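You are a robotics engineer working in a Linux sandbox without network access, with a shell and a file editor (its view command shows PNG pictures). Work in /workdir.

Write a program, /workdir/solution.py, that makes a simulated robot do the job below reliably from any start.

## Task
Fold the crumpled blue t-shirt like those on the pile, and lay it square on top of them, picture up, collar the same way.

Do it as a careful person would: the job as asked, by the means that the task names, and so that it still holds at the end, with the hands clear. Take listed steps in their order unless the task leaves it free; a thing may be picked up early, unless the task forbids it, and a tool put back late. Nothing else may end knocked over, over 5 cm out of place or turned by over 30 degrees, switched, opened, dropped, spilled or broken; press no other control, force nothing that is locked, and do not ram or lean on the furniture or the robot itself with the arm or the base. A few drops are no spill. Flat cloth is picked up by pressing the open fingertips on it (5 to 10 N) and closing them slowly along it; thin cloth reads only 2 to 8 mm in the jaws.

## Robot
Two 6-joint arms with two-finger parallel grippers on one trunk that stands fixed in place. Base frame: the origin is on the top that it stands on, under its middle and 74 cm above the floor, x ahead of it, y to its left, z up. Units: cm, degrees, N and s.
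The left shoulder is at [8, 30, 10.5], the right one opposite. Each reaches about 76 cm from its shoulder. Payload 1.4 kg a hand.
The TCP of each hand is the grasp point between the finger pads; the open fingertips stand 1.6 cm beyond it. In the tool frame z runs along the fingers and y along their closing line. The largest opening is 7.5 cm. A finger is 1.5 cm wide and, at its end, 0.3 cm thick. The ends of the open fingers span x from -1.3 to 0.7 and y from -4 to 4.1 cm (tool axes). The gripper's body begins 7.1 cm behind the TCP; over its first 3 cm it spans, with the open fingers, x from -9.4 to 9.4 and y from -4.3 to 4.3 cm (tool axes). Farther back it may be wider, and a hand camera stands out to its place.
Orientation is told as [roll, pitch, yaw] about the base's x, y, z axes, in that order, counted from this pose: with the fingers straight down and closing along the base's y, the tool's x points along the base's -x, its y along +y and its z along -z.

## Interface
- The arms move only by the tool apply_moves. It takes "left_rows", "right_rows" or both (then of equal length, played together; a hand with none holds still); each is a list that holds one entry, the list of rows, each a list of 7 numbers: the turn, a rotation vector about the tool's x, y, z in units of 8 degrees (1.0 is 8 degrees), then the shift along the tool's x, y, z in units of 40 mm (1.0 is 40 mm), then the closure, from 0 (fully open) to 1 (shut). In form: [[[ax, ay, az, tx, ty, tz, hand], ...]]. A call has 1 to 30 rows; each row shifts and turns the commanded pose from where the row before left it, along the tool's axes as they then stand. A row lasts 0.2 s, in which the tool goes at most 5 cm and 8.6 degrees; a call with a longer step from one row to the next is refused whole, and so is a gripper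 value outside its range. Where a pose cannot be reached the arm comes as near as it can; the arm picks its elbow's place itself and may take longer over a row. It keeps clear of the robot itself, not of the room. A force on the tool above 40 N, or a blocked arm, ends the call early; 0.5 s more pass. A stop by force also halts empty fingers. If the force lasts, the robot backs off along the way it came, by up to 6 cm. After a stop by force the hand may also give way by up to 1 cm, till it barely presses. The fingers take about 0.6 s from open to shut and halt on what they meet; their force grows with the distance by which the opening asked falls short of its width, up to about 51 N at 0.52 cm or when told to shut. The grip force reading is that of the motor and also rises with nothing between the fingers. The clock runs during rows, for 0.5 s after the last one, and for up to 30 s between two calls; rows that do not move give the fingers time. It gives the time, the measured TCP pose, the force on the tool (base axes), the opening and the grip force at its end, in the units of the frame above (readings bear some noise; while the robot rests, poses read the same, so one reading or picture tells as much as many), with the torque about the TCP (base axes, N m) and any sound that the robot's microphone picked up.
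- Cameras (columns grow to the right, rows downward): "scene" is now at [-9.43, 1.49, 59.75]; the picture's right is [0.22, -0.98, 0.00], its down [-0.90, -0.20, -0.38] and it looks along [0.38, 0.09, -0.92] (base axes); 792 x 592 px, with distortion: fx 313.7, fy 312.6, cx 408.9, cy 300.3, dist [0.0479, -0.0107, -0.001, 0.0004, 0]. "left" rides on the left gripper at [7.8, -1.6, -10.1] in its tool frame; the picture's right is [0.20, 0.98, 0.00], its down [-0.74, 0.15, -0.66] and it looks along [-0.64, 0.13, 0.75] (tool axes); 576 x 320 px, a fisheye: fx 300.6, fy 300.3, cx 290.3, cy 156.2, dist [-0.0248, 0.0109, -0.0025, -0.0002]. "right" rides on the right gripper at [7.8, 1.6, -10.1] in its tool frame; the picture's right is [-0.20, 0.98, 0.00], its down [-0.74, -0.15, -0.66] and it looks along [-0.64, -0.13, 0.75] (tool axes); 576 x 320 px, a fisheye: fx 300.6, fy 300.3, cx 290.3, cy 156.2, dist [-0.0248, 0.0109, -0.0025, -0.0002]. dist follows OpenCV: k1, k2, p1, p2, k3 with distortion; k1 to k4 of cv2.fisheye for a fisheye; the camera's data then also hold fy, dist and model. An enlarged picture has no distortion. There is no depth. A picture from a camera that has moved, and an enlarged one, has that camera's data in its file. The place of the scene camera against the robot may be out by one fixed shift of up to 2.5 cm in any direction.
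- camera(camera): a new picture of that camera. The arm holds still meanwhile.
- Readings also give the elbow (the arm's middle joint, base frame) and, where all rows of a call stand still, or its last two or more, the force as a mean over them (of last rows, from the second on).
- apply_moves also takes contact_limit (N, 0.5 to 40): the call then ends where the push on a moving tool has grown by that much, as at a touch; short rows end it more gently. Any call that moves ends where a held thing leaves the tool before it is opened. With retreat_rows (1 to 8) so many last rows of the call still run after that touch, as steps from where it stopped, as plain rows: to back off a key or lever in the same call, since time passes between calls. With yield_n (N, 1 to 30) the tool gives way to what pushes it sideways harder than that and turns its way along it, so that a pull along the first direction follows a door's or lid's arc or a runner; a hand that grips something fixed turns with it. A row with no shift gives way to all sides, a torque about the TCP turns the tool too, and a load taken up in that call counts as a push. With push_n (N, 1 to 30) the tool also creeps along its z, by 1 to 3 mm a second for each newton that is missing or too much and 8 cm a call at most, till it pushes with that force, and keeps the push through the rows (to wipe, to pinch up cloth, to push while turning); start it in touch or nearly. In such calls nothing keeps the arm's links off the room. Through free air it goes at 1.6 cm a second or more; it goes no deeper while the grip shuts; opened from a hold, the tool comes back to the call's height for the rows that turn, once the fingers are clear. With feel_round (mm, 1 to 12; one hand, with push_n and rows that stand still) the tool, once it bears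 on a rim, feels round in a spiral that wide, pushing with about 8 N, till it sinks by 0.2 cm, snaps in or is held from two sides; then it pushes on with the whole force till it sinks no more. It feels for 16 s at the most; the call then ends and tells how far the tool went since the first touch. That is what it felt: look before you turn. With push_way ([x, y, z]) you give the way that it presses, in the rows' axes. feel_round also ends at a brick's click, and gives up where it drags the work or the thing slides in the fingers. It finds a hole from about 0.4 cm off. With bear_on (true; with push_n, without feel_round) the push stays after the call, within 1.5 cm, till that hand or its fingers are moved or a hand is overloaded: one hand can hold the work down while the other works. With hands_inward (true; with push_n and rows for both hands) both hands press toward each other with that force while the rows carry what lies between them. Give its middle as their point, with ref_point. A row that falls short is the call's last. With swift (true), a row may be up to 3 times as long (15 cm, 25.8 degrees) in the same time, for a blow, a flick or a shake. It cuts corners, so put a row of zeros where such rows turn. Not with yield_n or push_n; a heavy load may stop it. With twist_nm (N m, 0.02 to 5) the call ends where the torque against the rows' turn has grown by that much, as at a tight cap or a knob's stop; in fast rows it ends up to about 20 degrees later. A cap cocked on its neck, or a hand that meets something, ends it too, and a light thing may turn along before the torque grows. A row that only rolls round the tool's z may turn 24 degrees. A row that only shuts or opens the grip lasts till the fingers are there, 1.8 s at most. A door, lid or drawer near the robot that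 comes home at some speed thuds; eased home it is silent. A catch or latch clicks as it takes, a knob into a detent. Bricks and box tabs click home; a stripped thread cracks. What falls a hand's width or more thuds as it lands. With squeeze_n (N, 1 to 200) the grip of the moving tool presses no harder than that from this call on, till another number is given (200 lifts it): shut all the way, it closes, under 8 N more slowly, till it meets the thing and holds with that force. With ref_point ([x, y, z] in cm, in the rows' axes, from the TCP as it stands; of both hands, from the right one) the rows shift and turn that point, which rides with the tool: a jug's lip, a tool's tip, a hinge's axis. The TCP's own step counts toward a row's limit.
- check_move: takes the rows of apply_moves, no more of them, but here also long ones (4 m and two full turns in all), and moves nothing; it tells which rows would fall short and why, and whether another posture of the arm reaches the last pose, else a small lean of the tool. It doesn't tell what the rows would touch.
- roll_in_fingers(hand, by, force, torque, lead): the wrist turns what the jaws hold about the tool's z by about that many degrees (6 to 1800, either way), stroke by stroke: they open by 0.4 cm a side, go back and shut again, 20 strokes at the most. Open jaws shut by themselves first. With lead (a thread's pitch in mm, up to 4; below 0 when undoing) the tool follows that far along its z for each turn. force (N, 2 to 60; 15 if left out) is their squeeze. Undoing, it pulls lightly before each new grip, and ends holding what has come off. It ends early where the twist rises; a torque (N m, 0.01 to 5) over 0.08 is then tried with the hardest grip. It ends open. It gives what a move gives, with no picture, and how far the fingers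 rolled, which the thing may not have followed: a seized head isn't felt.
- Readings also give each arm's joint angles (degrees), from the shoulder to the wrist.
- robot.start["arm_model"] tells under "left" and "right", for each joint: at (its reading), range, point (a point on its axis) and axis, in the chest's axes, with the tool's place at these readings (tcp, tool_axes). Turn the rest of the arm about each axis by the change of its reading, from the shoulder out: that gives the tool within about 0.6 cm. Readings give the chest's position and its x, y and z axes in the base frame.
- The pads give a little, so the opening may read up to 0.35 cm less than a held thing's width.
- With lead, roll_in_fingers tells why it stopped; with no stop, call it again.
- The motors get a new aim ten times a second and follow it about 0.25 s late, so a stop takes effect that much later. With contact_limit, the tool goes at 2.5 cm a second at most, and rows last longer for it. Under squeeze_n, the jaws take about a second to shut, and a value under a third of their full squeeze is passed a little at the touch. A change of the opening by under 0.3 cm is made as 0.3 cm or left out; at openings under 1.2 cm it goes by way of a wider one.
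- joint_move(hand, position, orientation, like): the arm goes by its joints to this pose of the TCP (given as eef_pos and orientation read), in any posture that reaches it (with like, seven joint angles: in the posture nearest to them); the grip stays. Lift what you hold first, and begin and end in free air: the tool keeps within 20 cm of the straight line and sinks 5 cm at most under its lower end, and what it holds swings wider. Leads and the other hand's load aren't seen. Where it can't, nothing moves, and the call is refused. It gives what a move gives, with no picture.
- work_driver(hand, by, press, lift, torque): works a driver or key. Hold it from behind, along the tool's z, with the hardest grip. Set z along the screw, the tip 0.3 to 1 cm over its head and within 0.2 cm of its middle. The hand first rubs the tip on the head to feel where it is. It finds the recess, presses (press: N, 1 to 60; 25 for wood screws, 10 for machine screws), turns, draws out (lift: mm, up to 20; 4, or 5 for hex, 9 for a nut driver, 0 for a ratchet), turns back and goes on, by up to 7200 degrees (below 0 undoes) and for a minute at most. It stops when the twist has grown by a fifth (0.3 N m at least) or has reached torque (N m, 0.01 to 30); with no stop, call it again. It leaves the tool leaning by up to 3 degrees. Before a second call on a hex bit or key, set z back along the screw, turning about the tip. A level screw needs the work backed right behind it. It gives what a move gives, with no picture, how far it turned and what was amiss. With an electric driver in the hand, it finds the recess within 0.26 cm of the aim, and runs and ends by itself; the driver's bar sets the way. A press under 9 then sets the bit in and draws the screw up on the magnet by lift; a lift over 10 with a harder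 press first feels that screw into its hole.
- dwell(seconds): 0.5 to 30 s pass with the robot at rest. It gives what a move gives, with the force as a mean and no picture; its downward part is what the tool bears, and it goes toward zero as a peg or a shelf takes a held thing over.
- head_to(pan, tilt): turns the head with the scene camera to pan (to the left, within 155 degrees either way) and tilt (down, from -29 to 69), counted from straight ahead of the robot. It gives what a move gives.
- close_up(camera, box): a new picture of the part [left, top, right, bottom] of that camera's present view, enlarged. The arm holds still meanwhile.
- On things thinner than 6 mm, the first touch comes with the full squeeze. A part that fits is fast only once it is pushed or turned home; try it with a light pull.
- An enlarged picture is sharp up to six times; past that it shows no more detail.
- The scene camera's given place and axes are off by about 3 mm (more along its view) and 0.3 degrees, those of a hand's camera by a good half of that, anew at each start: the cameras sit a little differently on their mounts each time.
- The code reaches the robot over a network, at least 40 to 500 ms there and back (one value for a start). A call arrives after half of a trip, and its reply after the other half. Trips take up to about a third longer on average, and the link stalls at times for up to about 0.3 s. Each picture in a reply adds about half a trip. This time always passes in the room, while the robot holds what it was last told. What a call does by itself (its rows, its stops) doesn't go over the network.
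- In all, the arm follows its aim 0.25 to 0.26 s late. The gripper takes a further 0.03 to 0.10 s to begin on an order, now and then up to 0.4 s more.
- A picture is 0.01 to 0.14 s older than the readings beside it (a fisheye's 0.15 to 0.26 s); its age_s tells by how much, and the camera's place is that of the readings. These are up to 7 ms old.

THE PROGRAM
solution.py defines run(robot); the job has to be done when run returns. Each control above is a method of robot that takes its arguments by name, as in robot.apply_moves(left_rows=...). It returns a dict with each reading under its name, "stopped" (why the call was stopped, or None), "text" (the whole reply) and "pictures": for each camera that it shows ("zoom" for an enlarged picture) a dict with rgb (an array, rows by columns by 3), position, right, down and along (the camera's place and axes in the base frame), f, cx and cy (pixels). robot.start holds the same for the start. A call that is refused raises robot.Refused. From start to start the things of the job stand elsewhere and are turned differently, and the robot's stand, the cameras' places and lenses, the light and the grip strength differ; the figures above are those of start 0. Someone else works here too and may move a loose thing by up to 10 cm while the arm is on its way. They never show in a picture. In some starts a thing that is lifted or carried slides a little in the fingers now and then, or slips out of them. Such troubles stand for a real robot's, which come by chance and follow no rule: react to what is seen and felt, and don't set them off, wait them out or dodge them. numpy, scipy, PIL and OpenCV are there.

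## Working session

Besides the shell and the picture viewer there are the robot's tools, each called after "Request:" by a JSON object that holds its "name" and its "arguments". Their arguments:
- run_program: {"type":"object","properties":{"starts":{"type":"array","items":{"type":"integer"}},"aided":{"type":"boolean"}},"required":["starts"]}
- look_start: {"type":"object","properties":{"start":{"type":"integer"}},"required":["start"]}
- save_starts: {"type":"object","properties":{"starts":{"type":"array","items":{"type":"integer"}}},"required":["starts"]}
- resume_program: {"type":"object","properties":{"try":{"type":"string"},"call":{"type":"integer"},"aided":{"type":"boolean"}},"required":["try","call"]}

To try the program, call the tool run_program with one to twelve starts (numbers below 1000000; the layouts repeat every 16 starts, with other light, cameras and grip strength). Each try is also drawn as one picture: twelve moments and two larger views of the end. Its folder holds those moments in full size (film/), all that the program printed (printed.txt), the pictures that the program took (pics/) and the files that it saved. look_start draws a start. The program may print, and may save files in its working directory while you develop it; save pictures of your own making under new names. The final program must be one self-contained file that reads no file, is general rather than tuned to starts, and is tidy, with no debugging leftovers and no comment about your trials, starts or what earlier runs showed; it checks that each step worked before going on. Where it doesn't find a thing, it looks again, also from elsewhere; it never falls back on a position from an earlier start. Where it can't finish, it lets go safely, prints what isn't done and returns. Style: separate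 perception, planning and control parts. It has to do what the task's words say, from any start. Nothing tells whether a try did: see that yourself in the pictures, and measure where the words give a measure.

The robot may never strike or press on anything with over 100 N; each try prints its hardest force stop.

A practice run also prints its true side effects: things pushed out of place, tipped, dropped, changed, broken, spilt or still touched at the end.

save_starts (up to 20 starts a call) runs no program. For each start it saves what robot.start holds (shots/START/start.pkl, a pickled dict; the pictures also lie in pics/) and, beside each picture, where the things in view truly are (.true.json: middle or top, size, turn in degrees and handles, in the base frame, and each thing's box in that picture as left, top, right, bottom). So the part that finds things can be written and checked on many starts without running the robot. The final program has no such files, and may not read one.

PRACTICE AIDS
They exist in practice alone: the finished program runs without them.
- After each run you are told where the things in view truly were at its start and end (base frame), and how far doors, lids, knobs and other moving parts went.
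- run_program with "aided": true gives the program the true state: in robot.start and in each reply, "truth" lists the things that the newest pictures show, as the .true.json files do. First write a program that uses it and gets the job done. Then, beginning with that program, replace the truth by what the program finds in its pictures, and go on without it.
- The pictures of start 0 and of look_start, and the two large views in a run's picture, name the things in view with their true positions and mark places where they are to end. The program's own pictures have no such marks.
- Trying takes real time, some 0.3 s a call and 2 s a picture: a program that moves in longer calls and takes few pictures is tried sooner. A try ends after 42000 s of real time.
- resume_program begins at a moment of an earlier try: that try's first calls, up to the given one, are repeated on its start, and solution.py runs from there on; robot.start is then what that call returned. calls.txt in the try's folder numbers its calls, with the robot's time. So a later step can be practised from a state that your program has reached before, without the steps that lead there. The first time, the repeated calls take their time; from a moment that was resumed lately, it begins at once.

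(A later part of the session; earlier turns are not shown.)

View /workdir/pics/m0.png

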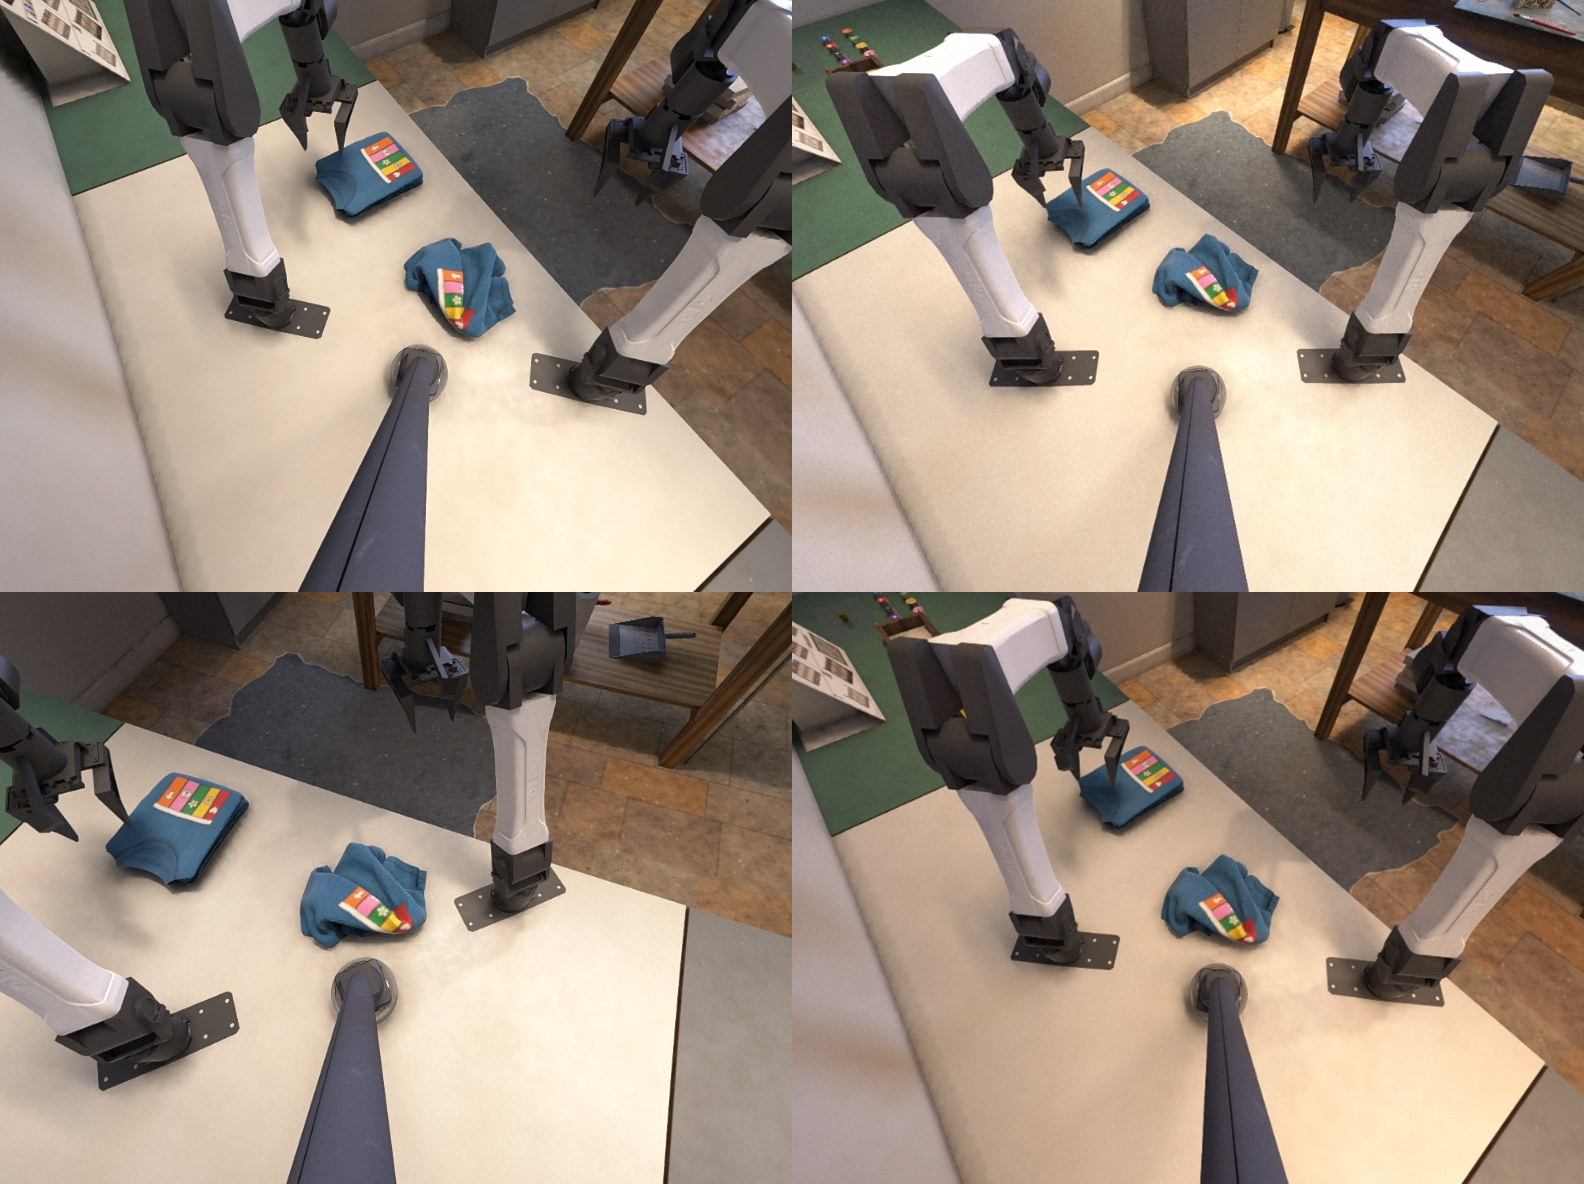

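View /workdir/pics/m1.png

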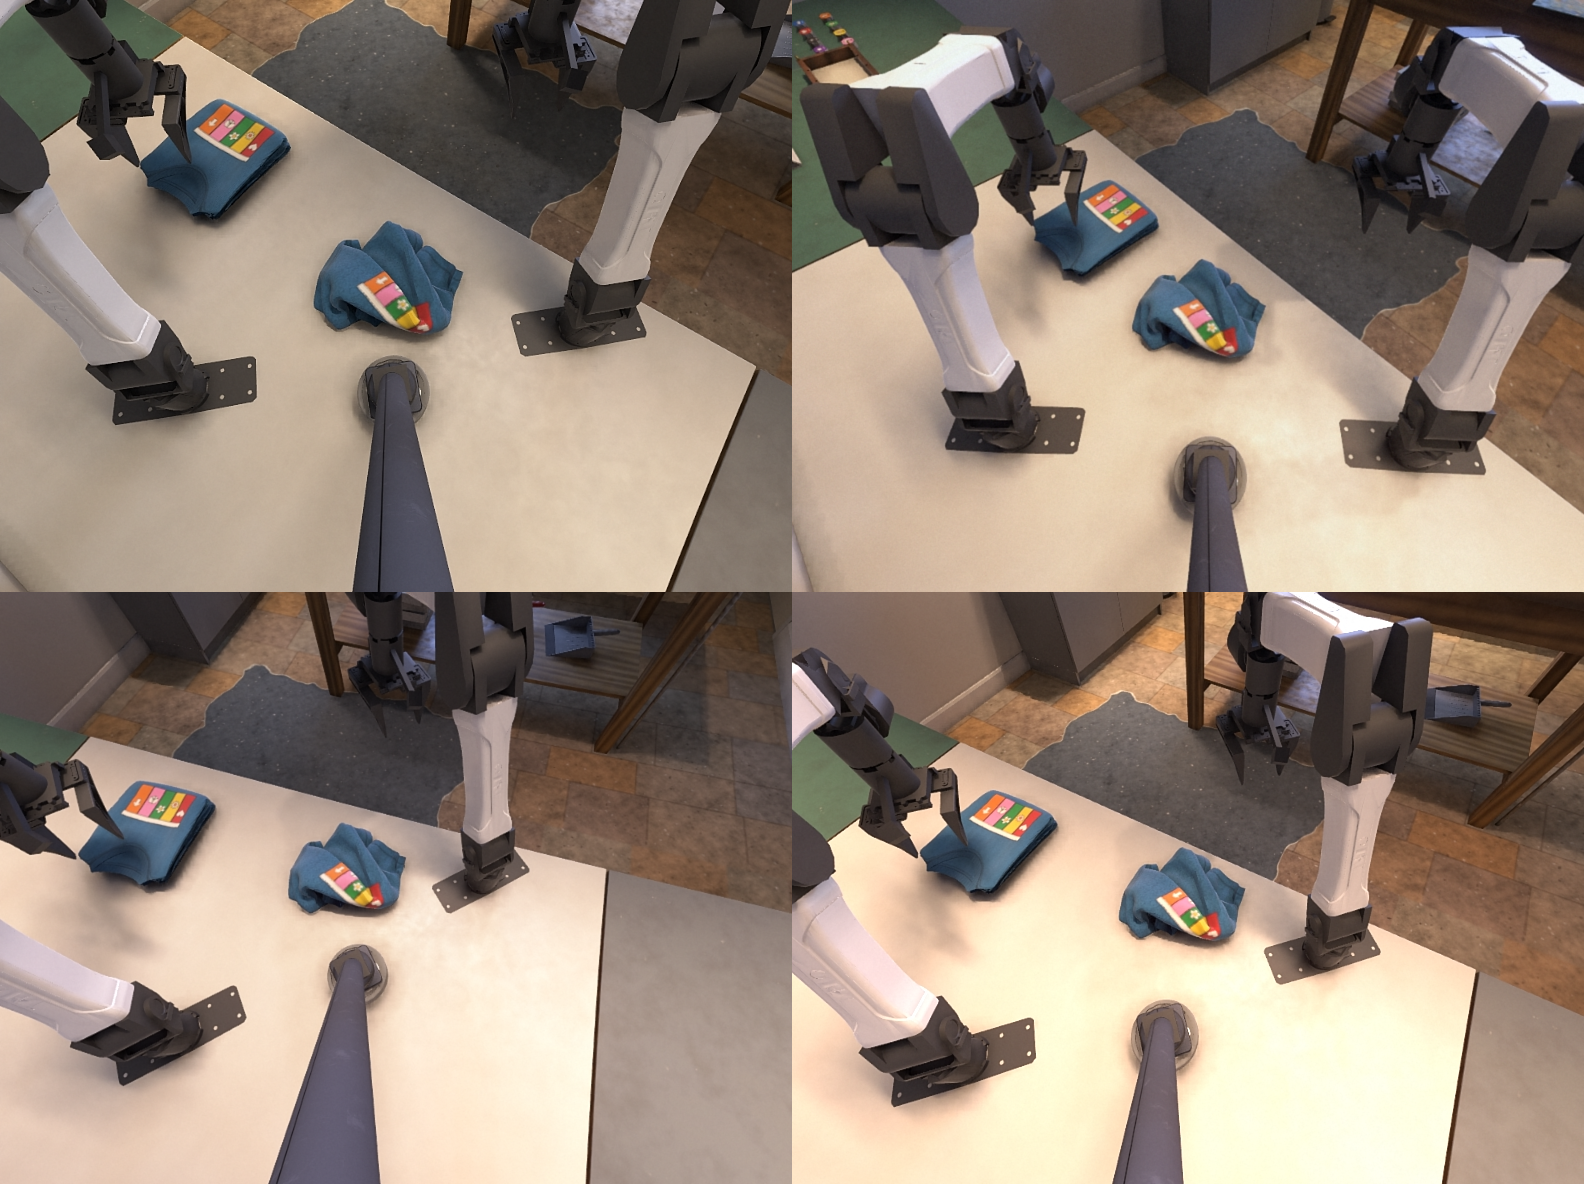

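View /workdir/pics/m2.png

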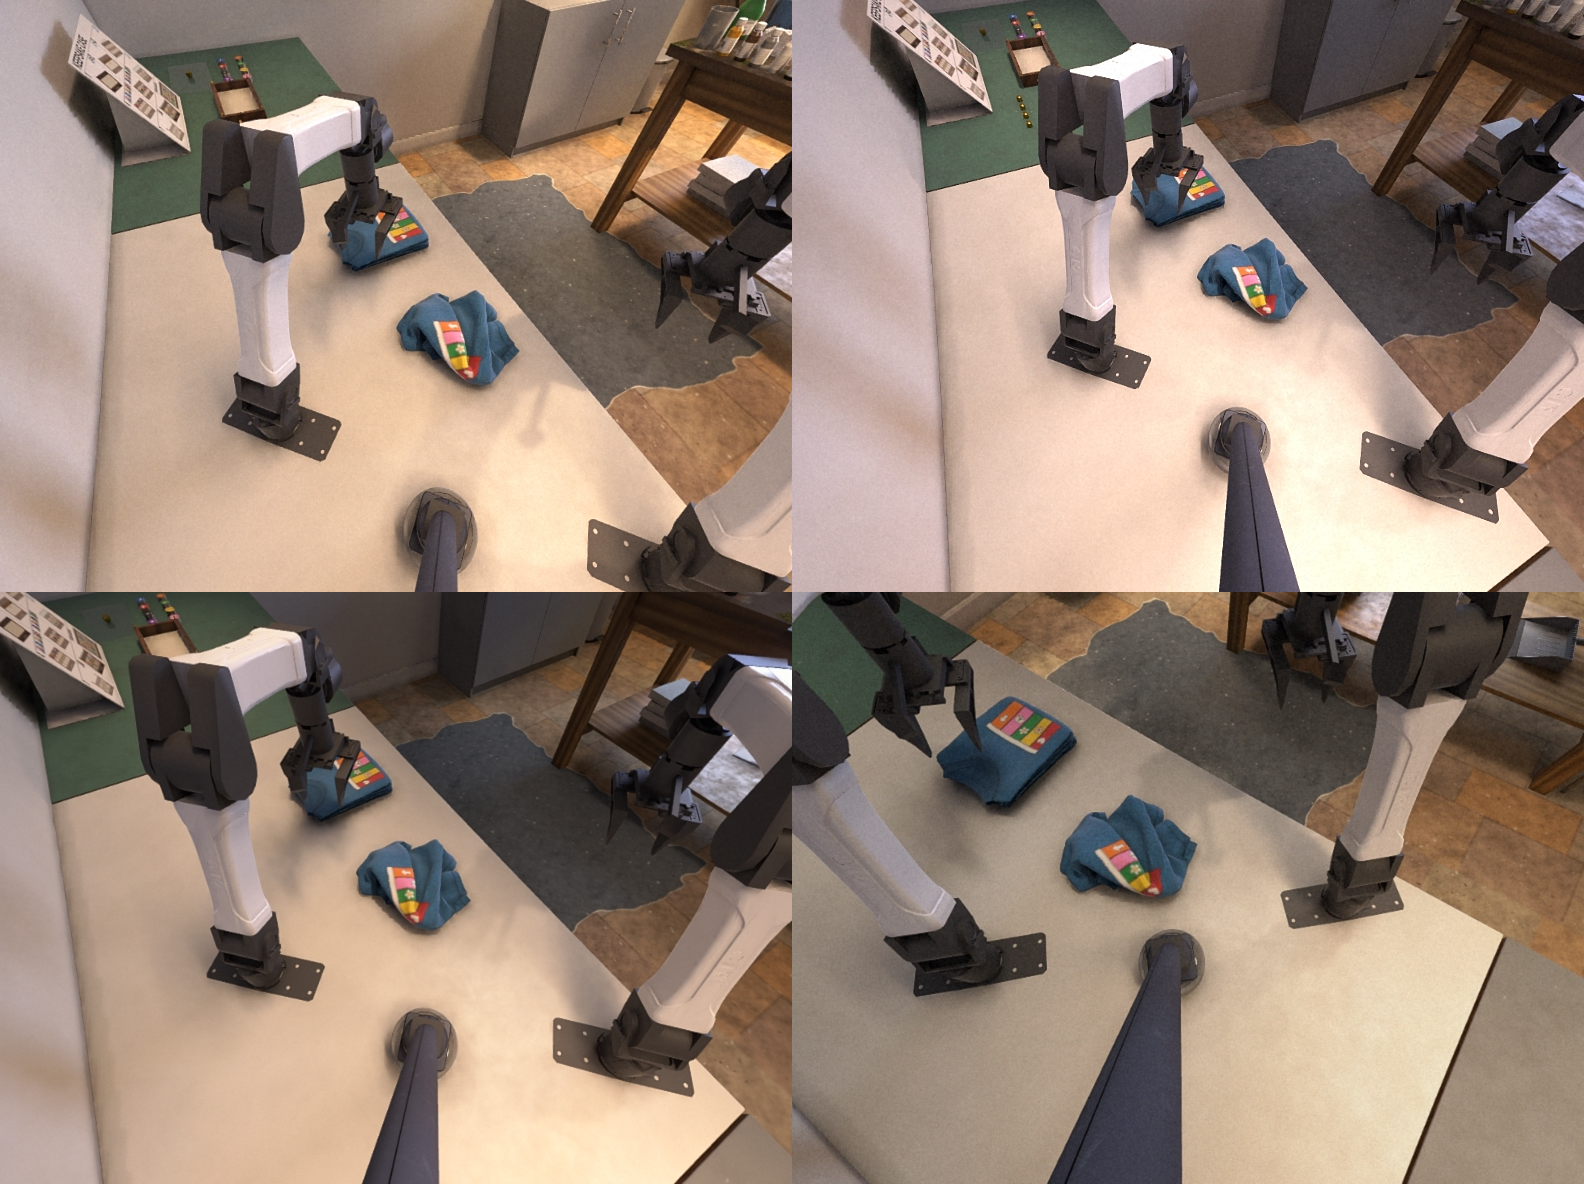

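View /workdir/pics/m3.png

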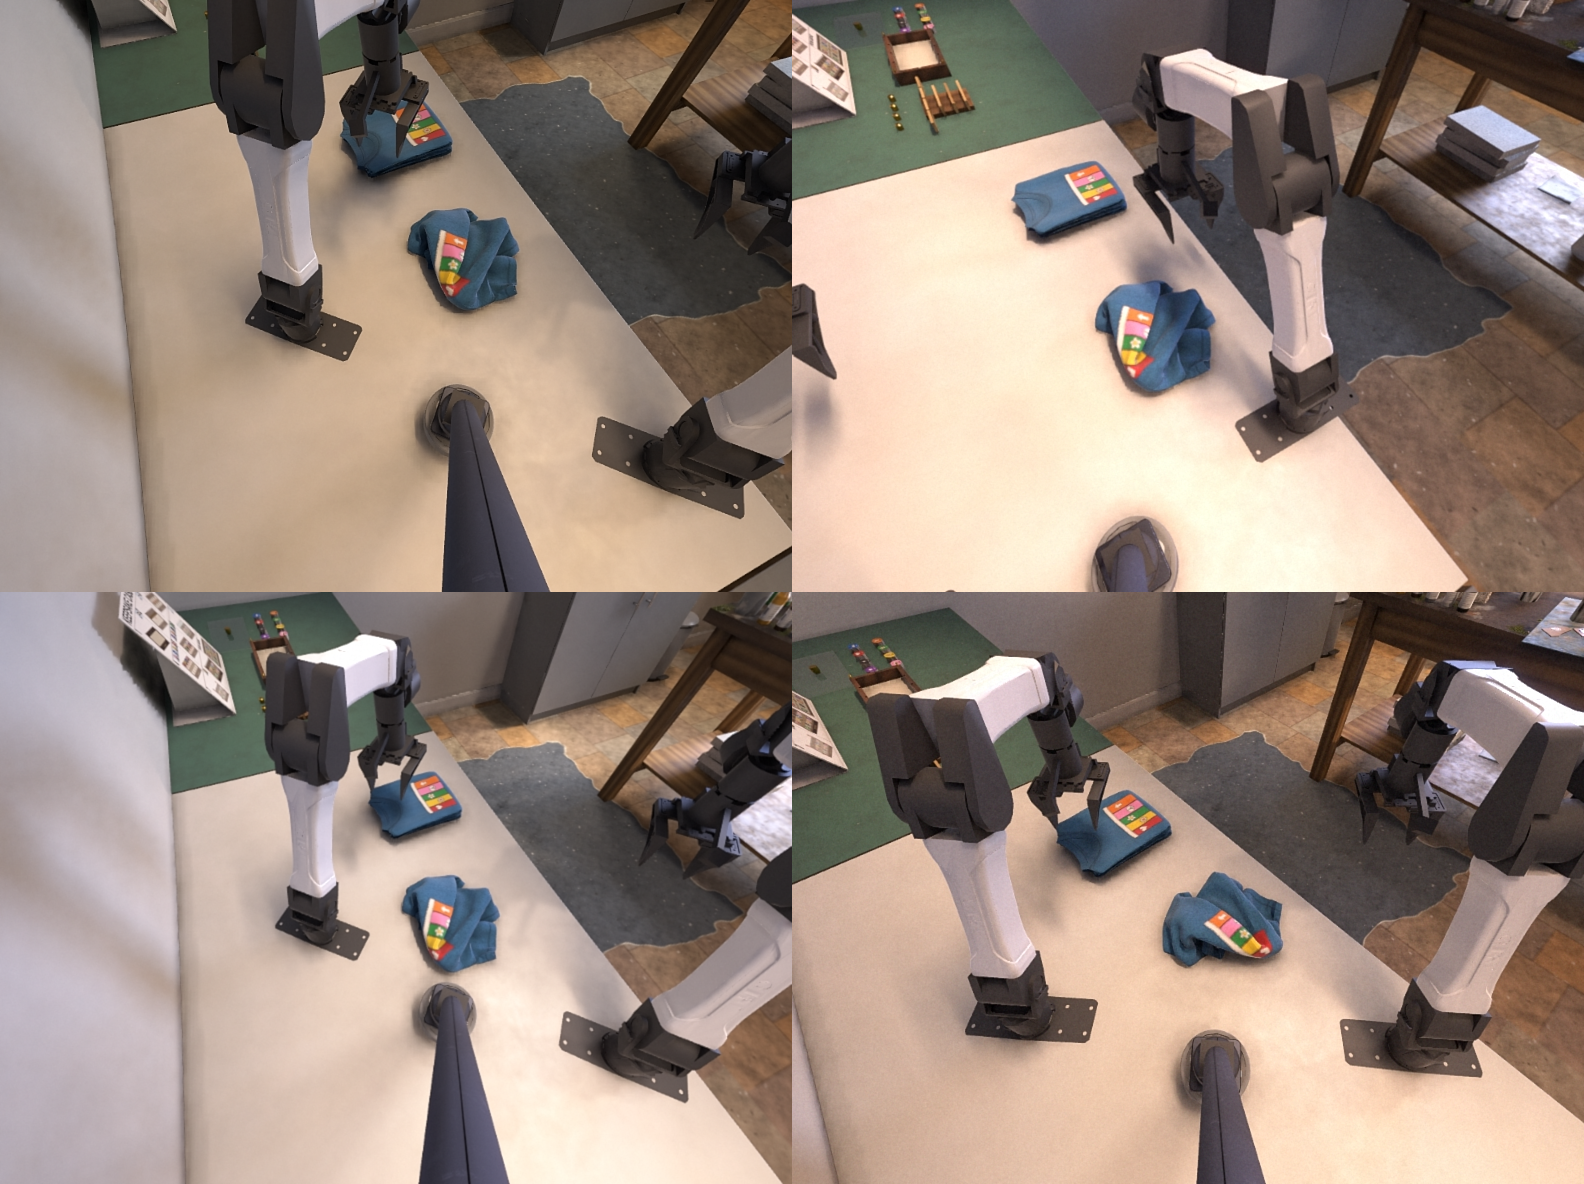

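```bash
mkdir -p /workdir/dev; cd /workdir; cat > dev/geo.py <<'EOF'
import numpy as np, cv2, pickle, json
def project(p,P):
    P=np.asarray(P,float); d=P-np.asarray(p['position'],float)
    x=d@np.asarray(p['right']);y=d@np.asarray(p['down']);z=d@np.asarray(p['along'])
    zz=np.maximum(z,1e-3); a=x/zz;b=y/zz
    k=p.get('dist'); m=p.get('model')
    if m=='fisheye':
        r=np.hypot(x,y)+1e-9; th=np.arctan2(r,z)
        td=th*(1+k[0]*th**2+k[1]*th**4+k[2]*th**6+k[3]*th**8)
        a=x/r*td;b=y/r*td; ok=th<1.3
    elif k is not None and m:
        r2=a*a+b*b; s=1+k[0]*r2+k[1]*r2*r2+k[4]*r2**3
        a,b=a*s+2*k[2]*a*b+k[3]*(r2+2*a*a),b*s+k[2]*(r2+2*b*b)+2*k[3]*a*b; ok=(z>0)&(r2<3.5)
    else: ok=z>0
    u=p['f']*a+p['cx'];v=p.get('fy',p['f'])*b+p['cy']
    return np.stack([np.where(ok,u,-1e3),np.where(ok,v,-1e3)],-1)
def top(p,x0,x1,y0,y1,s=5,z=0,grid=10):
    xs=x1-np.arange(int((x1-x0)*s))/s; ys=y1-np.arange(int((y1-y0)*s))/s
    X,Y=np.meshgrid(xs,ys,indexing='ij')
    uv=project(p,np.stack([X,Y,0*X+z],-1)).astype(np.float32)
    im=cv2.remap(np.ascontiguousarray(p['rgb'][...,::-1]),uv[...,0],uv[...,1],cv2.INTER_CUBIC)
    if grid:
        o=im.copy()
        for x in range(int(np.ceil(x0/grid))*grid,int(x1)+1,grid):
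            r=int((x1-x)*s); cv2.line(o,(0,r),(im.shape[1],r),(0,0,0),1)
        for y in range(int(np.ceil(y0/grid))*grid,int(y1)+1,grid):
            c=int((y1-y)*s); cv2.line(o,(c,0),(c,im.shape[0]),(0,0,0),1)
        im=cv2.addWeighted(im,.75,o,.25,0)
        for x in range(int(np.ceil(x0/grid))*grid,int(x1)+1,grid):
            cv2.putText(im,str(x),(2,int((x1-x)*s)+4),0,.4,(0,0,255),1)
        for y in range(int(np.ceil(y0/grid))*grid,int(y1)+1,grid):
            cv2.putText(im,str(y),(int((y1-y)*s)-8,12),0,.4,(0,0,255),1)
    return im
def load(f):
    p=json.load(open(f.replace('.png','.json'))); p['rgb']=cv2.imread(f)[...,::-1]; return p
EOF
cd dev; python3 -c "
from geo import *
ims=[top(load(f'../shots/{i}/pics/000_scene.png'),-60,90,-70,90,s=4.6) for i in (0,1,8,13)]
cv2.imwrite('../pics/t.png',np.vstack([np.hstack(ims[:2]),np.hstack(ims[2:])]))
"
```

```text
(no output)
```

View /workdir/pics/t.png

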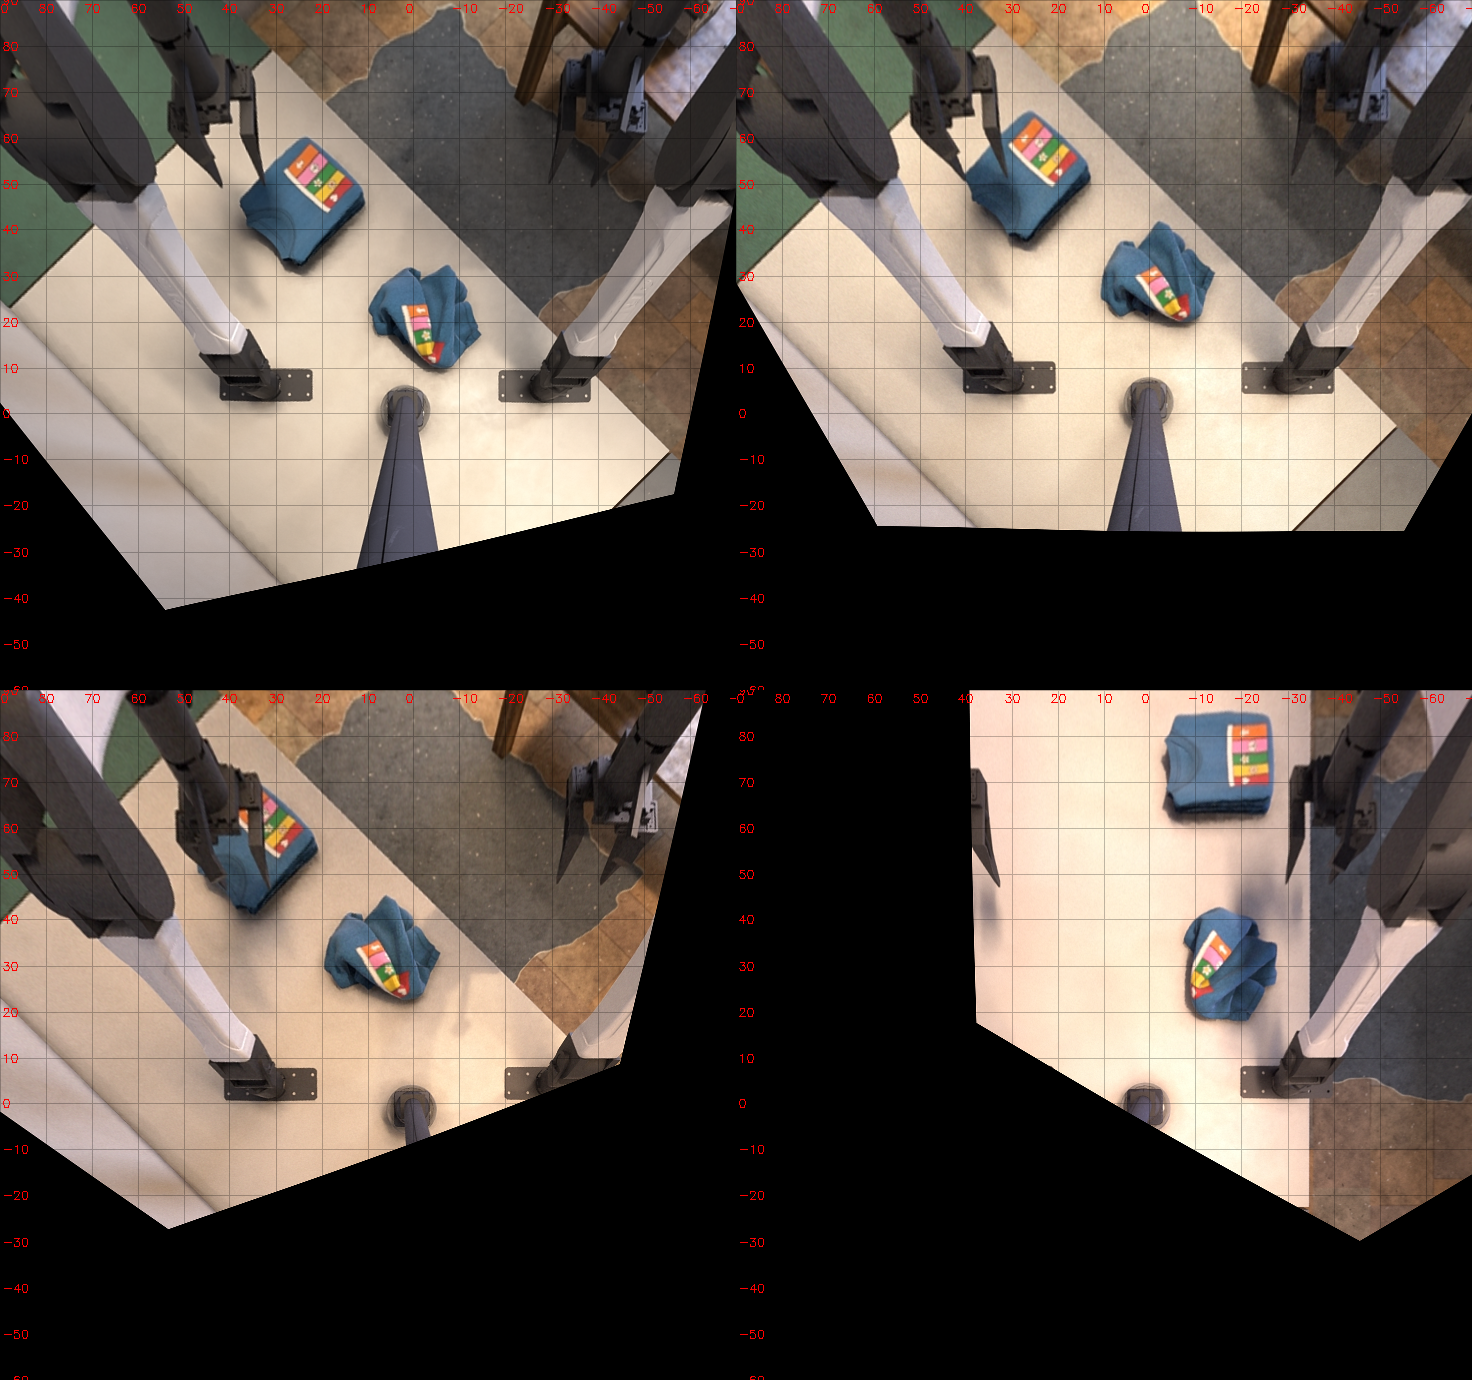

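```bash
cd /workdir/dev; cat > base.py <<'EOF'
import time
import numpy as np
import cv2
from scipy.spatial.transform import Rotation as Rot
np.set_printoptions(precision=2, suppress=True, linewidth=200)
R0 = np.diag([-1., 1., -1.])
SIDES = ("left", "right")
def rpy(o): return Rot.from_euler("xyz", o, degrees=True).as_matrix() @ R0
def to_rpy(R): return Rot.from_matrix(R @ R0).as_euler("xyz", degrees=True)
def rot(axis, deg): return Rot.from_rotvec(np.asarray(axis, float) * np.radians(deg)).as_matrix()
BASE = {"left": np.array([6., 30.]), "right": np.array([6., -30.])}
def ori(side, p, lean=0., spin=0., yaw=None):
    """fingers lean outward by lean; spin about the fingers from radial, or absolute yaw"""
    d = np.asarray(p[:2]) - BASE[side]
    az = np.degrees(np.arctan2(d[1], d[0]))
    if yaw is not None: spin = yaw - az
    return rot([0, 0, 1], az) @ rot([0, 1, 0], -lean) @ rot([0, 0, 1], spin) @ R0
class Bot:
    def __init__(s, robot, grip=(0, 0)):
        s.r = robot; s.last = robot.start
        s.p = {k: np.array(s.last[k + "_eef_pos"]) for k in SIDES}
        s.R = {k: rpy(s.last[k + "_orientation"]) for k in SIDES}
        s.g = dict(zip(SIDES, grip))
    def show(s, tag=""):
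        a = s.last
        print(f"[{tag}] t={a['t']} stopped={a['stopped']} wall={time.time()%10000:.0f}")
        for k in SIDES:
            print("   ", k, "cmd", s.p[k], "got", a[k + "_eef_pos"], "err", np.array(a[k + "_eef_pos"]) - s.p[k], "ori", to_rpy(s.R[k]), a[k + "_orientation"], "F", a[k + "_force"], "w", a[k + "_gripper_width"], a[k + "_gripper_force"], 'q', a[k + "_joint angles"])
        if a.get("truth"):
            t = a["truth"]; t = t["things"] if isinstance(t, dict) else t
            for x in t:
                if x["name"] == "blue t-shirt": print("    truth", x)
    def play(s, paths, tag="", **kw):
        """paths: side -> list of (p,R,g)"""
        n = max(len(v) for v in paths.values())
        for i in range(0, n, 30):
            args = {}
            for k, v in paths.items():
                v = v + [v[-1]] * (n - len(v)); rows = []
                for p, R, g in v[i:i + 30]:
                    rows.append([*(Rot.from_matrix(s.R[k].T @ R).as_rotvec(degrees=True) / 8), *(s.R[k].T @ (p - s.p[k]) / 4), g])
                    s.p[k], s.R[k], s.g[k] = np.array(p, float), R, g
                args[k + "_rows"] = [[[float(x) for x in r] for r in rows]]
            s.last = s.r.apply_moves(**args, **kw)
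            s.show(tag)
            if s.last["stopped"]: print(s.last["text"]); break
        return s.last
    def go(s, tag="", step=3., n=None, hold=0, **kw):
        goals = {k: kw.pop(k) for k in SIDES if k in kw}
        m = 1
        full = {}
        for k, (p, R, g) in goals.items():
            p = s.p[k] if p is None else np.array(p, float); R = s.R[k] if R is None else R; g = s.g[k] if g is None else g
            w = Rot.from_matrix(s.R[k].T @ R).as_rotvec()
            full[k] = p, w, g
            m = max(m, int(np.ceil(np.linalg.norm(p - s.p[k]) / step)), int(np.ceil(np.degrees(np.linalg.norm(w)) / 8)))
        m = max(m, n or 0)
        paths = {k: [(s.p[k] + (p - s.p[k]) * f, s.R[k] @ Rot.from_rotvec(w * f).as_matrix(), s.g[k] + (g - s.g[k]) * f) for f in list(np.arange(1, m + 1) / m) + [1.] * hold] for k, (p, w, g) in full.items()}
        return s.play(paths, tag, **kw)
EOF
cat > e1.py <<'EOF'
def run(robot):
    b = Bot(robot); b.show("start")
    t=time.time()
    r=robot.close_up(camera="scene", box=[385,215,535,350]); print(r.keys(), r['pictures'].keys(), time.time()-t); print(r['text'])
    r=robot.close_up(camera="scene", box=[300,115,440,230])
    b.go("zero", left=(None,None,None), right=(None,None,None), n=2); print(b.last['text'], b.last['pictures'].keys())
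    b.go("zero", left=(None,None,None), right=(None,None,None), n=2)
    p=[22,-3,14]
    b.go("over", right=(p,ori("right",p,0),0), left=([35,45,16],ori("left",[35,45],5),0))
    robot.camera(camera="right"); robot.camera(camera="scene")
    p=[22,-3,3]
    b.go("down", right=(p,None,0), step=1.5)
    b.go("down", right=([22,-3,2.2],None,0), step=1.5)
    b.go("shut", right=(None,None,1), n=6, hold=2)
    robot.camera(camera="scene")
    p=[26,0,42]
    b.go("lift", right=(p,ori("right",p,75),1), step=2)
    robot.camera(camera="scene")
    robot.head_to(pan=0,tilt=45)
    robot.camera(camera="scene")
EOF
cat base.py e1.py > ../solution.py
```

```text
(no output)
```

Request:
{"name": "run_program", "arguments": {"starts": [0], "aided": true}}

```text
start 0: the program ran to its end; ended at 31 s after 15 calls; force stops 0; side effects: shirt is still touched; picture: runs/003_start0/film.png
truly, at the start (base frame, cm): blue t-shirt middle [20.4, -3.6, 2.4], its own corners (two of the hem, then the upper outer ends) [[18.2, -5.6, 0.1], [20.7, -5.6, 0.1], [23.6, 0.8, 0.1], [22.9, -11.4, 0.7]], the middle of its top edge [17.5, 1.7, 1.0], 23% lying open; folded blue t-shirt middle [42.7, 21.7, 3.1], turned 46.0 degrees; folded blue t-shirt middle [43.3, 22.2, 1.0], turned 44.0 degrees
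truly, at the end (base frame, cm): blue t-shirt middle [26.8, 2.7, 38.1], its own corners (two of the hem, then the upper outer ends) [[28.0, 5.6, 35.9], [30.9, 9.0, 32.6], [31.9, 5.7, 39.9], [28.5, 4.0, 32.0]], the middle of its top edge [26.6, 10.1, 38.6], 12% lying open; folded blue t-shirt middle [42.7, 21.7, 3.1], turned 46.0 degrees; folded blue t-shirt middle [43.3, 22.2, 1.0], turned 44.0 degrees
th {'name': 'blue t-shirt', 'centre': [20.4, -3.6, 1.8], 'corners': [[21.9, 8.1, 0.2], [9.5, -8.6, 1.6], [16.8, -16.0, 1.2], [30.6, -0.6, 1.3]], 'top_z': 5.3, 'own_corners': [[18.0, -5.9, 0.1], [20.7, -5.7, 0.1], [23.6, 0.8, 0.1], [22.8, -11.5, 0.7]], 'lies_open': 0.23, 'neck': [17.3, 1.7, 0.7]}
[down] t=10.1 stopped=None wall=6536
    left cmd [35. 45. 16.] got [35.05, 44.88, 15.45] err [ 0.05 -0.12 -0.55] ori [-0.   -5.   27.35] [0.2, -4.2, 27.1] F [0.1, 0.4, -0.8] w 7.49 0.1 q [-27.0, 18.6, 0.0, 75.6, 81.6, 90.2, 0.1]
    right cmd [22.  -3.   2.2] got [22.0, -2.88, 3.21] err [0.   0.12 1.01] ori [ 0.    0.   59.35] [0.6, -0.9, 59.0] F [0.4, 0.2, 5.2] w 7.49 0.1 q [59.2, 21.1, 0.0, 100.7, 57.2, 89.4, 0.1]
    truth {'name': 'blue t-shirt', 'centre': [20.4, -3.6, 1.6], 'corners': [[22.0, 8.1, 0.1], [9.5, -8.7, 1.9], [16.8, -16.1, 1.2], [30.6, -0.6, 1.4]], 'top_z': 5.1, 'own_corners': [[18.0, -6.0, 0.1], [20.7, -5.7, 0.1], [23.6, 0.8, 0.1], [22.8, -11.5, 0.7]], 'lies_open': 0.24, 'neck': [17.3, 1.6, 0.8]}
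[shut] t=23.0 stopped=None wall=6671
    left cmd [35. 45. 16.] got [35.06, 44.96, 15.52] err [ 0.06 -0.04 -0.48] ori [-0.   -5.   27.35] [0.1, -4.4, 27.3] F [-0.2, -0.9, -1.1] w 7.49 0.1 q [-27.2, 18.5, 0.0, 75.5, 81.6, 90.2, 0.1]
    right cmd [22.  -3.   2.2] got [21.8, -2.75, 3.01] err [-0.2   0.25  0.81] ori [ 0.    0.   59.35] [1.0, -1.0, 59.0] F [-1.2, 0.1, 4.6] w 0.86 48.9 q [59.3, 21.3, 0.0, 101.0, 56.8, 89.0, 0.3]
    truth {'name': 'blue t-shirt', 'centre': [20.4, -3.6, 1.8], 'corners': [[10.5, -5.2, 2.6], [16.8, -16.1, 1.2], [27.7, -11.7, 3.0], [22.1, 8.0, 0.1]], 'top_z': 5.6, 'own_corners': [[18.0, -6.0, 0.1], [20.7, -5.8, 0.1], [23.8, 0.9, 0.1], [22.9, -11.5, 0.8]], 'lies_open': 0.22, 'neck': [17.5, 1.5, 1.5]}
[lift] t=28.4 stopped=None wall=6725
    left cmd [35. 45. 16.] got [35.06, 44.98, 15.55] err [ 0.06 -0.02 -0.45] ori [-0.   -5.   27.35] [0.1, -4.5, 27.3] F [0.7, 0.2, -0.3] w 7.49 0.1 q [-27.2, 18.5, 0.0, 75.4, 81.6, 90.1, 0.1]
    right cmd [26.  0. 42.] got [25.84, -0.01, 40.85] err [-0.16 -0.01 -1.15] ori [ -0.   -75.    56.31] [-0.5, -72.6, 57.0] F [-0.7, 0.4, -0.3] w 0.86 48.5 q [56.5, -15.2, 0.0, 78.8, 43.8, 90.0, -0.1]
    truth {'name': 'blue t-shirt', 'centre': [26.8, 2.7, 38.1], 'corners': [[21.1, 10.2, 42.6], [22.5, -1.9, 33.2], [35.9, -0.5, 35.3], [28.5, 11.4, 35.5]], 'top_z': 47.2, 'own_corners': [[27.9, 5.7, 35.9], [30.6, 8.9, 32.4], [31.9, 5.8, 39.8], [28.6, 4.0, 31.9]], 'lies_open': 0.12, 'neck': [26.5, 10.1, 38.5]}
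```

```bash
cd /workdir/runs/003_start0; ls . pics film; cat calls.txt | cut -c1-200; cat printed.txt | cut -c1-330 | head -80
```

```text
.:
calls.txt
film
film.png
pics
printed.txt
solution.py

film:
00_0s.png
01_6s.png
02_6s.png
03_7s.png
04_23s.png
05_23s.png
06_23s.png
07_28s.png
08_29s.png
09_30s.png
10_30s.png
11_31s.png

pics:
000_left.json
000_left.png
000_right.json
000_right.png
000_scene.json
000_scene.png
001_zoom.json
001_zoom.png
002_zoom.json
002_zoom.png
007_right.json
007_right.png
008_scene.json
008_scene.png
013_scene.json
013_scene.png
016_scene.json
016_scene.png
018_scene.json
018_scene.png
1 0.2 s close_up
2 0.6 s close_up
3 1.8 s apply_moves
4 3.0 s apply_moves
5 6.0 s apply_moves
6 6.2 s camera
7 6.6 s camera
8 9.1 s apply_moves
9 10.1 s apply_moves
10 23.0 s apply_moves
11 23.3 s camera
12 28.4 s apply_moves
13 28.6 s camera
14 30.2 s head_to
15 30.5 s camera
[start] t=0.0 stopped=None wall=6512
    left cmd [39.7  29.46 11.29] got [39.7, 29.46, 11.29] err [0. 0. 0.] ori [-0.5  0.9  0. ] [-0.5, 0.9, 0.0] F [1.3, -0.1, 0.9] w 7.49 0.0 q [0.6, 25.2, 0.0, 76.6, 79.0, 89.5, 0.6]
    right cmd [ 39.67 -29.48  11.91] got [39.67, -29.48, 11.91] err [0. 0. 0.] ori [0.5 2.  0.1] [0.5, 2.0, 0.1] F [-0.8, 0.4, 0.1] w 7.49 0.0 q [0.6, 26.3, 0.0, 73.7, 81.9, 89.4, 0.5]
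    truth {'name': 'blue t-shirt', 'centre': [20.4, -3.6, 2.4], 'corners': [[22.0, 8.1, 0.2], [9.4, -8.8, 2.7], [16.7, -16.0, 1.2], [30.7, -0.5, 1.2]], 'top_z': 6.8, 'own_corners': [[18.2, -5.6, 0.1], [20.7, -5.6, 0.1], [23.6, 0.8, 0.1], [22.9, -11.4, 0.7]], 'lies_open': 0.23, 'neck': [17.5, 1.7, 1.0]}
dict_keys(['stopped', 'text', '4.35 times; it has an f, cx and cy of its own', 'truth', 'pictures']) dict_keys(['zoom']) 0.8945379257202148
4.35 times; it has an f, cx and cy of its own
[zero] t=1.8 stopped=None wall=6515
    left cmd [39.7  29.46 11.29] got [39.71, 29.43, 11.29] err [ 0.01 -0.03  0.  ] ori [-0.5  0.9  0. ] [-0.5, 0.9, -0.1] F [-0.1, -0.5, -1.4] w 7.49 0.1 q [0.6, 25.2, 0.0, 76.6, 79.0, 89.5, 0.6]
    right cmd [ 39.67 -29.48  11.91] got [39.67, -29.45, 11.9] err [ 0.    0.03 -0.01] ori [0.5 2.  0.1] [0.6, 2.0, 0.1] F [-1.1, -0.2, -0.2] w 7.49 0.0 q [0.6, 26.4, 0.0, 73.7, 81.9, 89.4, 0.5]
    truth {'name': 'blue t-shirt', 'centre': [20.4, -3.6, 2.4], 'corners': [[22.0, 8.1, 0.2], [9.4, -8.8, 2.7], [16.7, -16.0, 1.2], [30.7, -0.5, 1.2]], 'top_z': 6.8, 'own_corners': [[18.2, -5.6, 0.1], [20.7, -5.6, 0.1], [23.6, 0.8, 0.1], [22.9, -11.4, 0.7]], 'lies_open': 0.23, 'neck': [17.5, 1.7, 1.0]}
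t: 1.8
left_eef_pos: [39.71, 29.43, 11.29]
left_orientation: [-0.5, 0.9, -0.1]
left_force: [-0.1, -0.5, -1.4]
left_mean force: [0.22, -0.1, 0.27]
left_wrist_torque: [-0.03, -0.01, 0.04]
left_gripper_width: 7.49
left_gripper_force: 0.1
left_joint angles: [0.6, 25.2, 0.0, 76.6, 79.0, 89.5, 0.6]
left_elbow: [19.29, 29.89, 34.42]
right_eef_pos: [39.67, -29.45, 11.9]
right_orientation: [0.6, 2.0, 0.1]
right_force: [-1.1, -0.2, -0.2]
right_mean force: [-0.14, 0.01, -0.06]
right_wrist_torque: [0.0, 0.02, 0.0]
right_gripper_width: 7.49
right_gripper_force: 0.0
right_joint angles: [0.6, 26.4, 0.0, 73.7, 81.9, 89.4, 0.5]
right_elbow: [19.71, -29.89, 34.22]
left joints allow a turn about the tool's z of: [120.0, -120.0]
right joints allow a turn about the tool's z of: [120.0, -120.0]
chest position: [0.01, -0.0, 10.51]
chest axes: [[1.0, 0.0, 0.0], [0.0, 1.0, 0.0], [0.0, 0.0, 1.0]]
head pan, tilt: [12.8, 67.4] dict_keys([])
[zero] t=3.0 stopped=None wall=6515
    left cmd [39.7  29.46 11.29] got [39.71, 29.43, 11.29] err [ 0.01 -0.03  0.  ] ori [-0.5  0.9  0. ] [-0.5, 0.9, -0.1] F [0.2, 0.3, 0.7] w 7.49 0.1 q [0.6, 25.2, 0.0, 76.6, 79.0, 89.5, 0.6]
    right cmd [ 39.67 -29.48  11.91] got [39.67, -29.45, 11.9] err [ 0.    0.03 -0.01] ori [0.5 2.  0.1] [0.6, 2.0, 0.1] F [-0.1, 0.6, 0.1] w 7.49 0.0 q [0.6, 26.4, 0.0, 73.7, 81.9, 89.4, 0.5]
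    truth {'name': 'blue t-shirt', 'centre': [20.4, -3.6, 2.4], 'corners': [[22.0, 8.1, 0.2], [9.4, -8.8, 2.7], [16.7, -16.0, 1.2], [30.7, -0.5, 1.2]], 'top_z': 6.8, 'own_corners': [[18.2, -5.6, 0.1], [20.7, -5.6, 0.1], [23.6, 0.8, 0.1], [22.9, -11.4, 0.7]], 'lies_open': 0.23, 'neck': [17.5, 1.7, 1.0]}
[over] t=6.0 stopped=None wall=6517
    left cmd [35. 45. 16.] got [35.05, 44.86, 15.42] err [ 0.05 -0.14 -0.58] ori [-0.   -5.   27.35] [0.2, -4.2, 27.1] F [-0.5, -1.5, -1.1] w 7.49 0.1 q [-27.0, 18.6, 0.0, 75.6, 81.6, 90.2, 0.1]
    right cmd [22. -3. 14.] got [21.93, -3.02, 14.06] err [-0.07 -0.02  0.06] ori [ 0.    0.   59.35] [0.5, -0.3, 59.1] F [-1.6, -2.8, -2.1] w 7.49 0.0 q [59.1, 18.8, 0.0, 79.0, 81.9, 89.5, 0.0]
    truth {'name': 'blue t-shirt', 'centre': [20.4, -3.6, 2.4], 'corners': [[22.0, 8.1, 0.2], [9.4, -8.8, 2.7], [16.7, -16.0, 1.2], [30.7, -0.5, 1.2]], 'top_z': 6.8, 'own_corners': [[18.2, -5.6, 0.1], [20.7, -5.6, 0.1], [23.6, 0.8, 0.1], [22.9, -11.4, 0.7]], 'lies_open': 0.23, 'neck': [17.5, 1.7, 1.0]}
[down] t=9.1 stopped=None wall=6527
    left cmd [35. 45. 16.] got [35.05, 44.87, 15.44] err [ 0.05 -0.13 -0.56] ori [-0.   -5.   27.35] [0.2, -4.2, 27.1] F [0.2, -0.3, -0.6] w 7.49 0.0 q [-27.0, 18.6, 0.0, 75.6, 81.6, 90.2, 0.1]
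    right cmd [22. -3.  3.] got [22.06, -2.87, 3.7] err [0.06 0.13 0.7 ] ori [ 0.    0.   59.35] [0.6, -0.8, 59.0] F [-1.3, -2.0, 3.4] w 7.49 0.0 q [59.1, 20.9, 0.0, 99.8, 58.4, 89.4, 0.1]
    truth {'name': 'blue t-shirt', 'centre': [20.4, -3.6, 1.8], 'corners': [[21.9, 8.1, 0.2], [9.5, -8.6, 1.6], [16.8, -16.0, 1.2], [30.6, -0.6, 1.3]], 'top_z': 5.3, 'own_corners': [[18.0, -5.9, 0.1], [20.7, -5.7, 0.1], [23.6, 0.8, 0.1], [22.8, -11.5, 0.7]], 'lies_open': 0.23, 'neck': [17.3, 1.7, 0.7]}
[down] t=10.1 stopped=None wall=6536
    left cmd [35. 45. 16.] got [35.05, 44.88, 15.45] err [ 0.05 -0.12 -0.55] ori [-0.   -5.   27.35] [0.2, -4.2, 27.1] F [0.1, 0.4, -0.8] w 7.49 0.1 q [-27.0, 18.6, 0.0, 75.6, 81.6, 90.2, 0.1]
    right cmd [22.  -3.   2.2] got [22.0, -2.88, 3.21] err [0.   0.12 1.01] ori [ 0.    0.   59.35] [0.6, -0.9, 59.0] F [0.4, 0.2, 5.2] w 7.49 0.1 q [59.2, 21.1, 0.0, 100.7, 57.2, 89.4, 0.1]
    truth {'name': 'blue t-shirt', 'centre': [20.4, -3.6, 1.6], 'corners': [[22.0, 8.1, 0.1], [9.5, -8.7, 1.9], [16.8, -16.1, 1.2], [30.6, -0.6, 1.4]], 'top_z': 5.1, 'own_corners': [[18.0, -6.0, 0.1], [20.7, -5.7, 0.1], [23.6, 0.8, 0.1], [22.8, -11.5, 0.7]], 'lies_open': 0.24, 'neck': [17.3, 1.6, 0.8]}
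[shut] t=23.0 stopped=None wall=6671
    left cmd [35. 45. 16.] got [35.06, 44.96, 15.52] err [ 0.06 -0.04 -0.48] ori [-0.   -5.   27.35] [0.1, -4.4, 27.3] F [-0.2, -0.9, -1.1] w 7.49 0.1 q [-27.2, 18.5, 0.0, 75.5, 81.6, 90.2, 0.1]
    right cmd [22.  -3.   2.2] got [21.8, -2.75, 3.01] err [-0.2   0.25  0.81] ori [ 0.    0.   59.35] [1.0, -1.0, 59.0] F [-1.2, 0.1, 4.6] w 0.86 48.9 q [59.3, 21.3, 0.0, 101.0, 56.8, 89.0, 0.3]
    truth {'name': 'blue t-shirt', 'centre': [20.4, -3.6, 1.8], 'corners': [[10.5, -5.2, 2.6], [16.8, -16.1, 1.2], [27.7, -11.7, 3.0], [22.1, 8.0, 0.1]], 'top_z': 5.6, 'own_corners': [[18.0, -6.0, 0.1], [20.7, -5.8, 0.1], [23.8, 0.9, 0.1], [22.9, -11.5, 0.8]], 'lies_open': 0.22, 'neck': [17.5, 1.5, 1.5]}
[lift] t=28.4 stopped=None wall=6725
    left cmd [35. 45. 16.] got [35.06, 44.98, 15.55] err [ 0.06 -0.02 -0.45] ori [-0.   -5.   27.35] [0.1, -4.5, 27.3] F [0.7, 0.2, -0.3] w 7.49 0.1 q [-27.2, 18.5, 0.0, 75.4, 81.6, 90.1, 0.1]
    right cmd [26.  0. 42.] got [25.84, -0.01, 40.85] err [-0.16 -0.01 -1.15] ori [ -0.   -75.    56.31] [-0.5, -72.6, 57.0] F [-0.7, 0.4, -0.3] w 0.86 48.5 q [56.5, -15.2, 0.0, 78.8, 43.8, 90.0, -0.1]
    truth {'name': 'blue t-shirt', 'centre': [26.8, 2.7, 38.1], 'corners': [[21.1, 10.2, 42.6], [22.5, -1.9, 33.2], [35.9, -0.5, 35.3], [28.5, 11.4, 35.5]], 'top_z': 47.2, 'own_corners': [[27.9, 5.7, 35.9], [30.6, 8.9, 32.4], [31.9, 5.8, 39.8], [28.6, 4.0, 31.9]], 'lies_open': 0.12, 'neck': [26.5, 10.1, 38.5]}
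```

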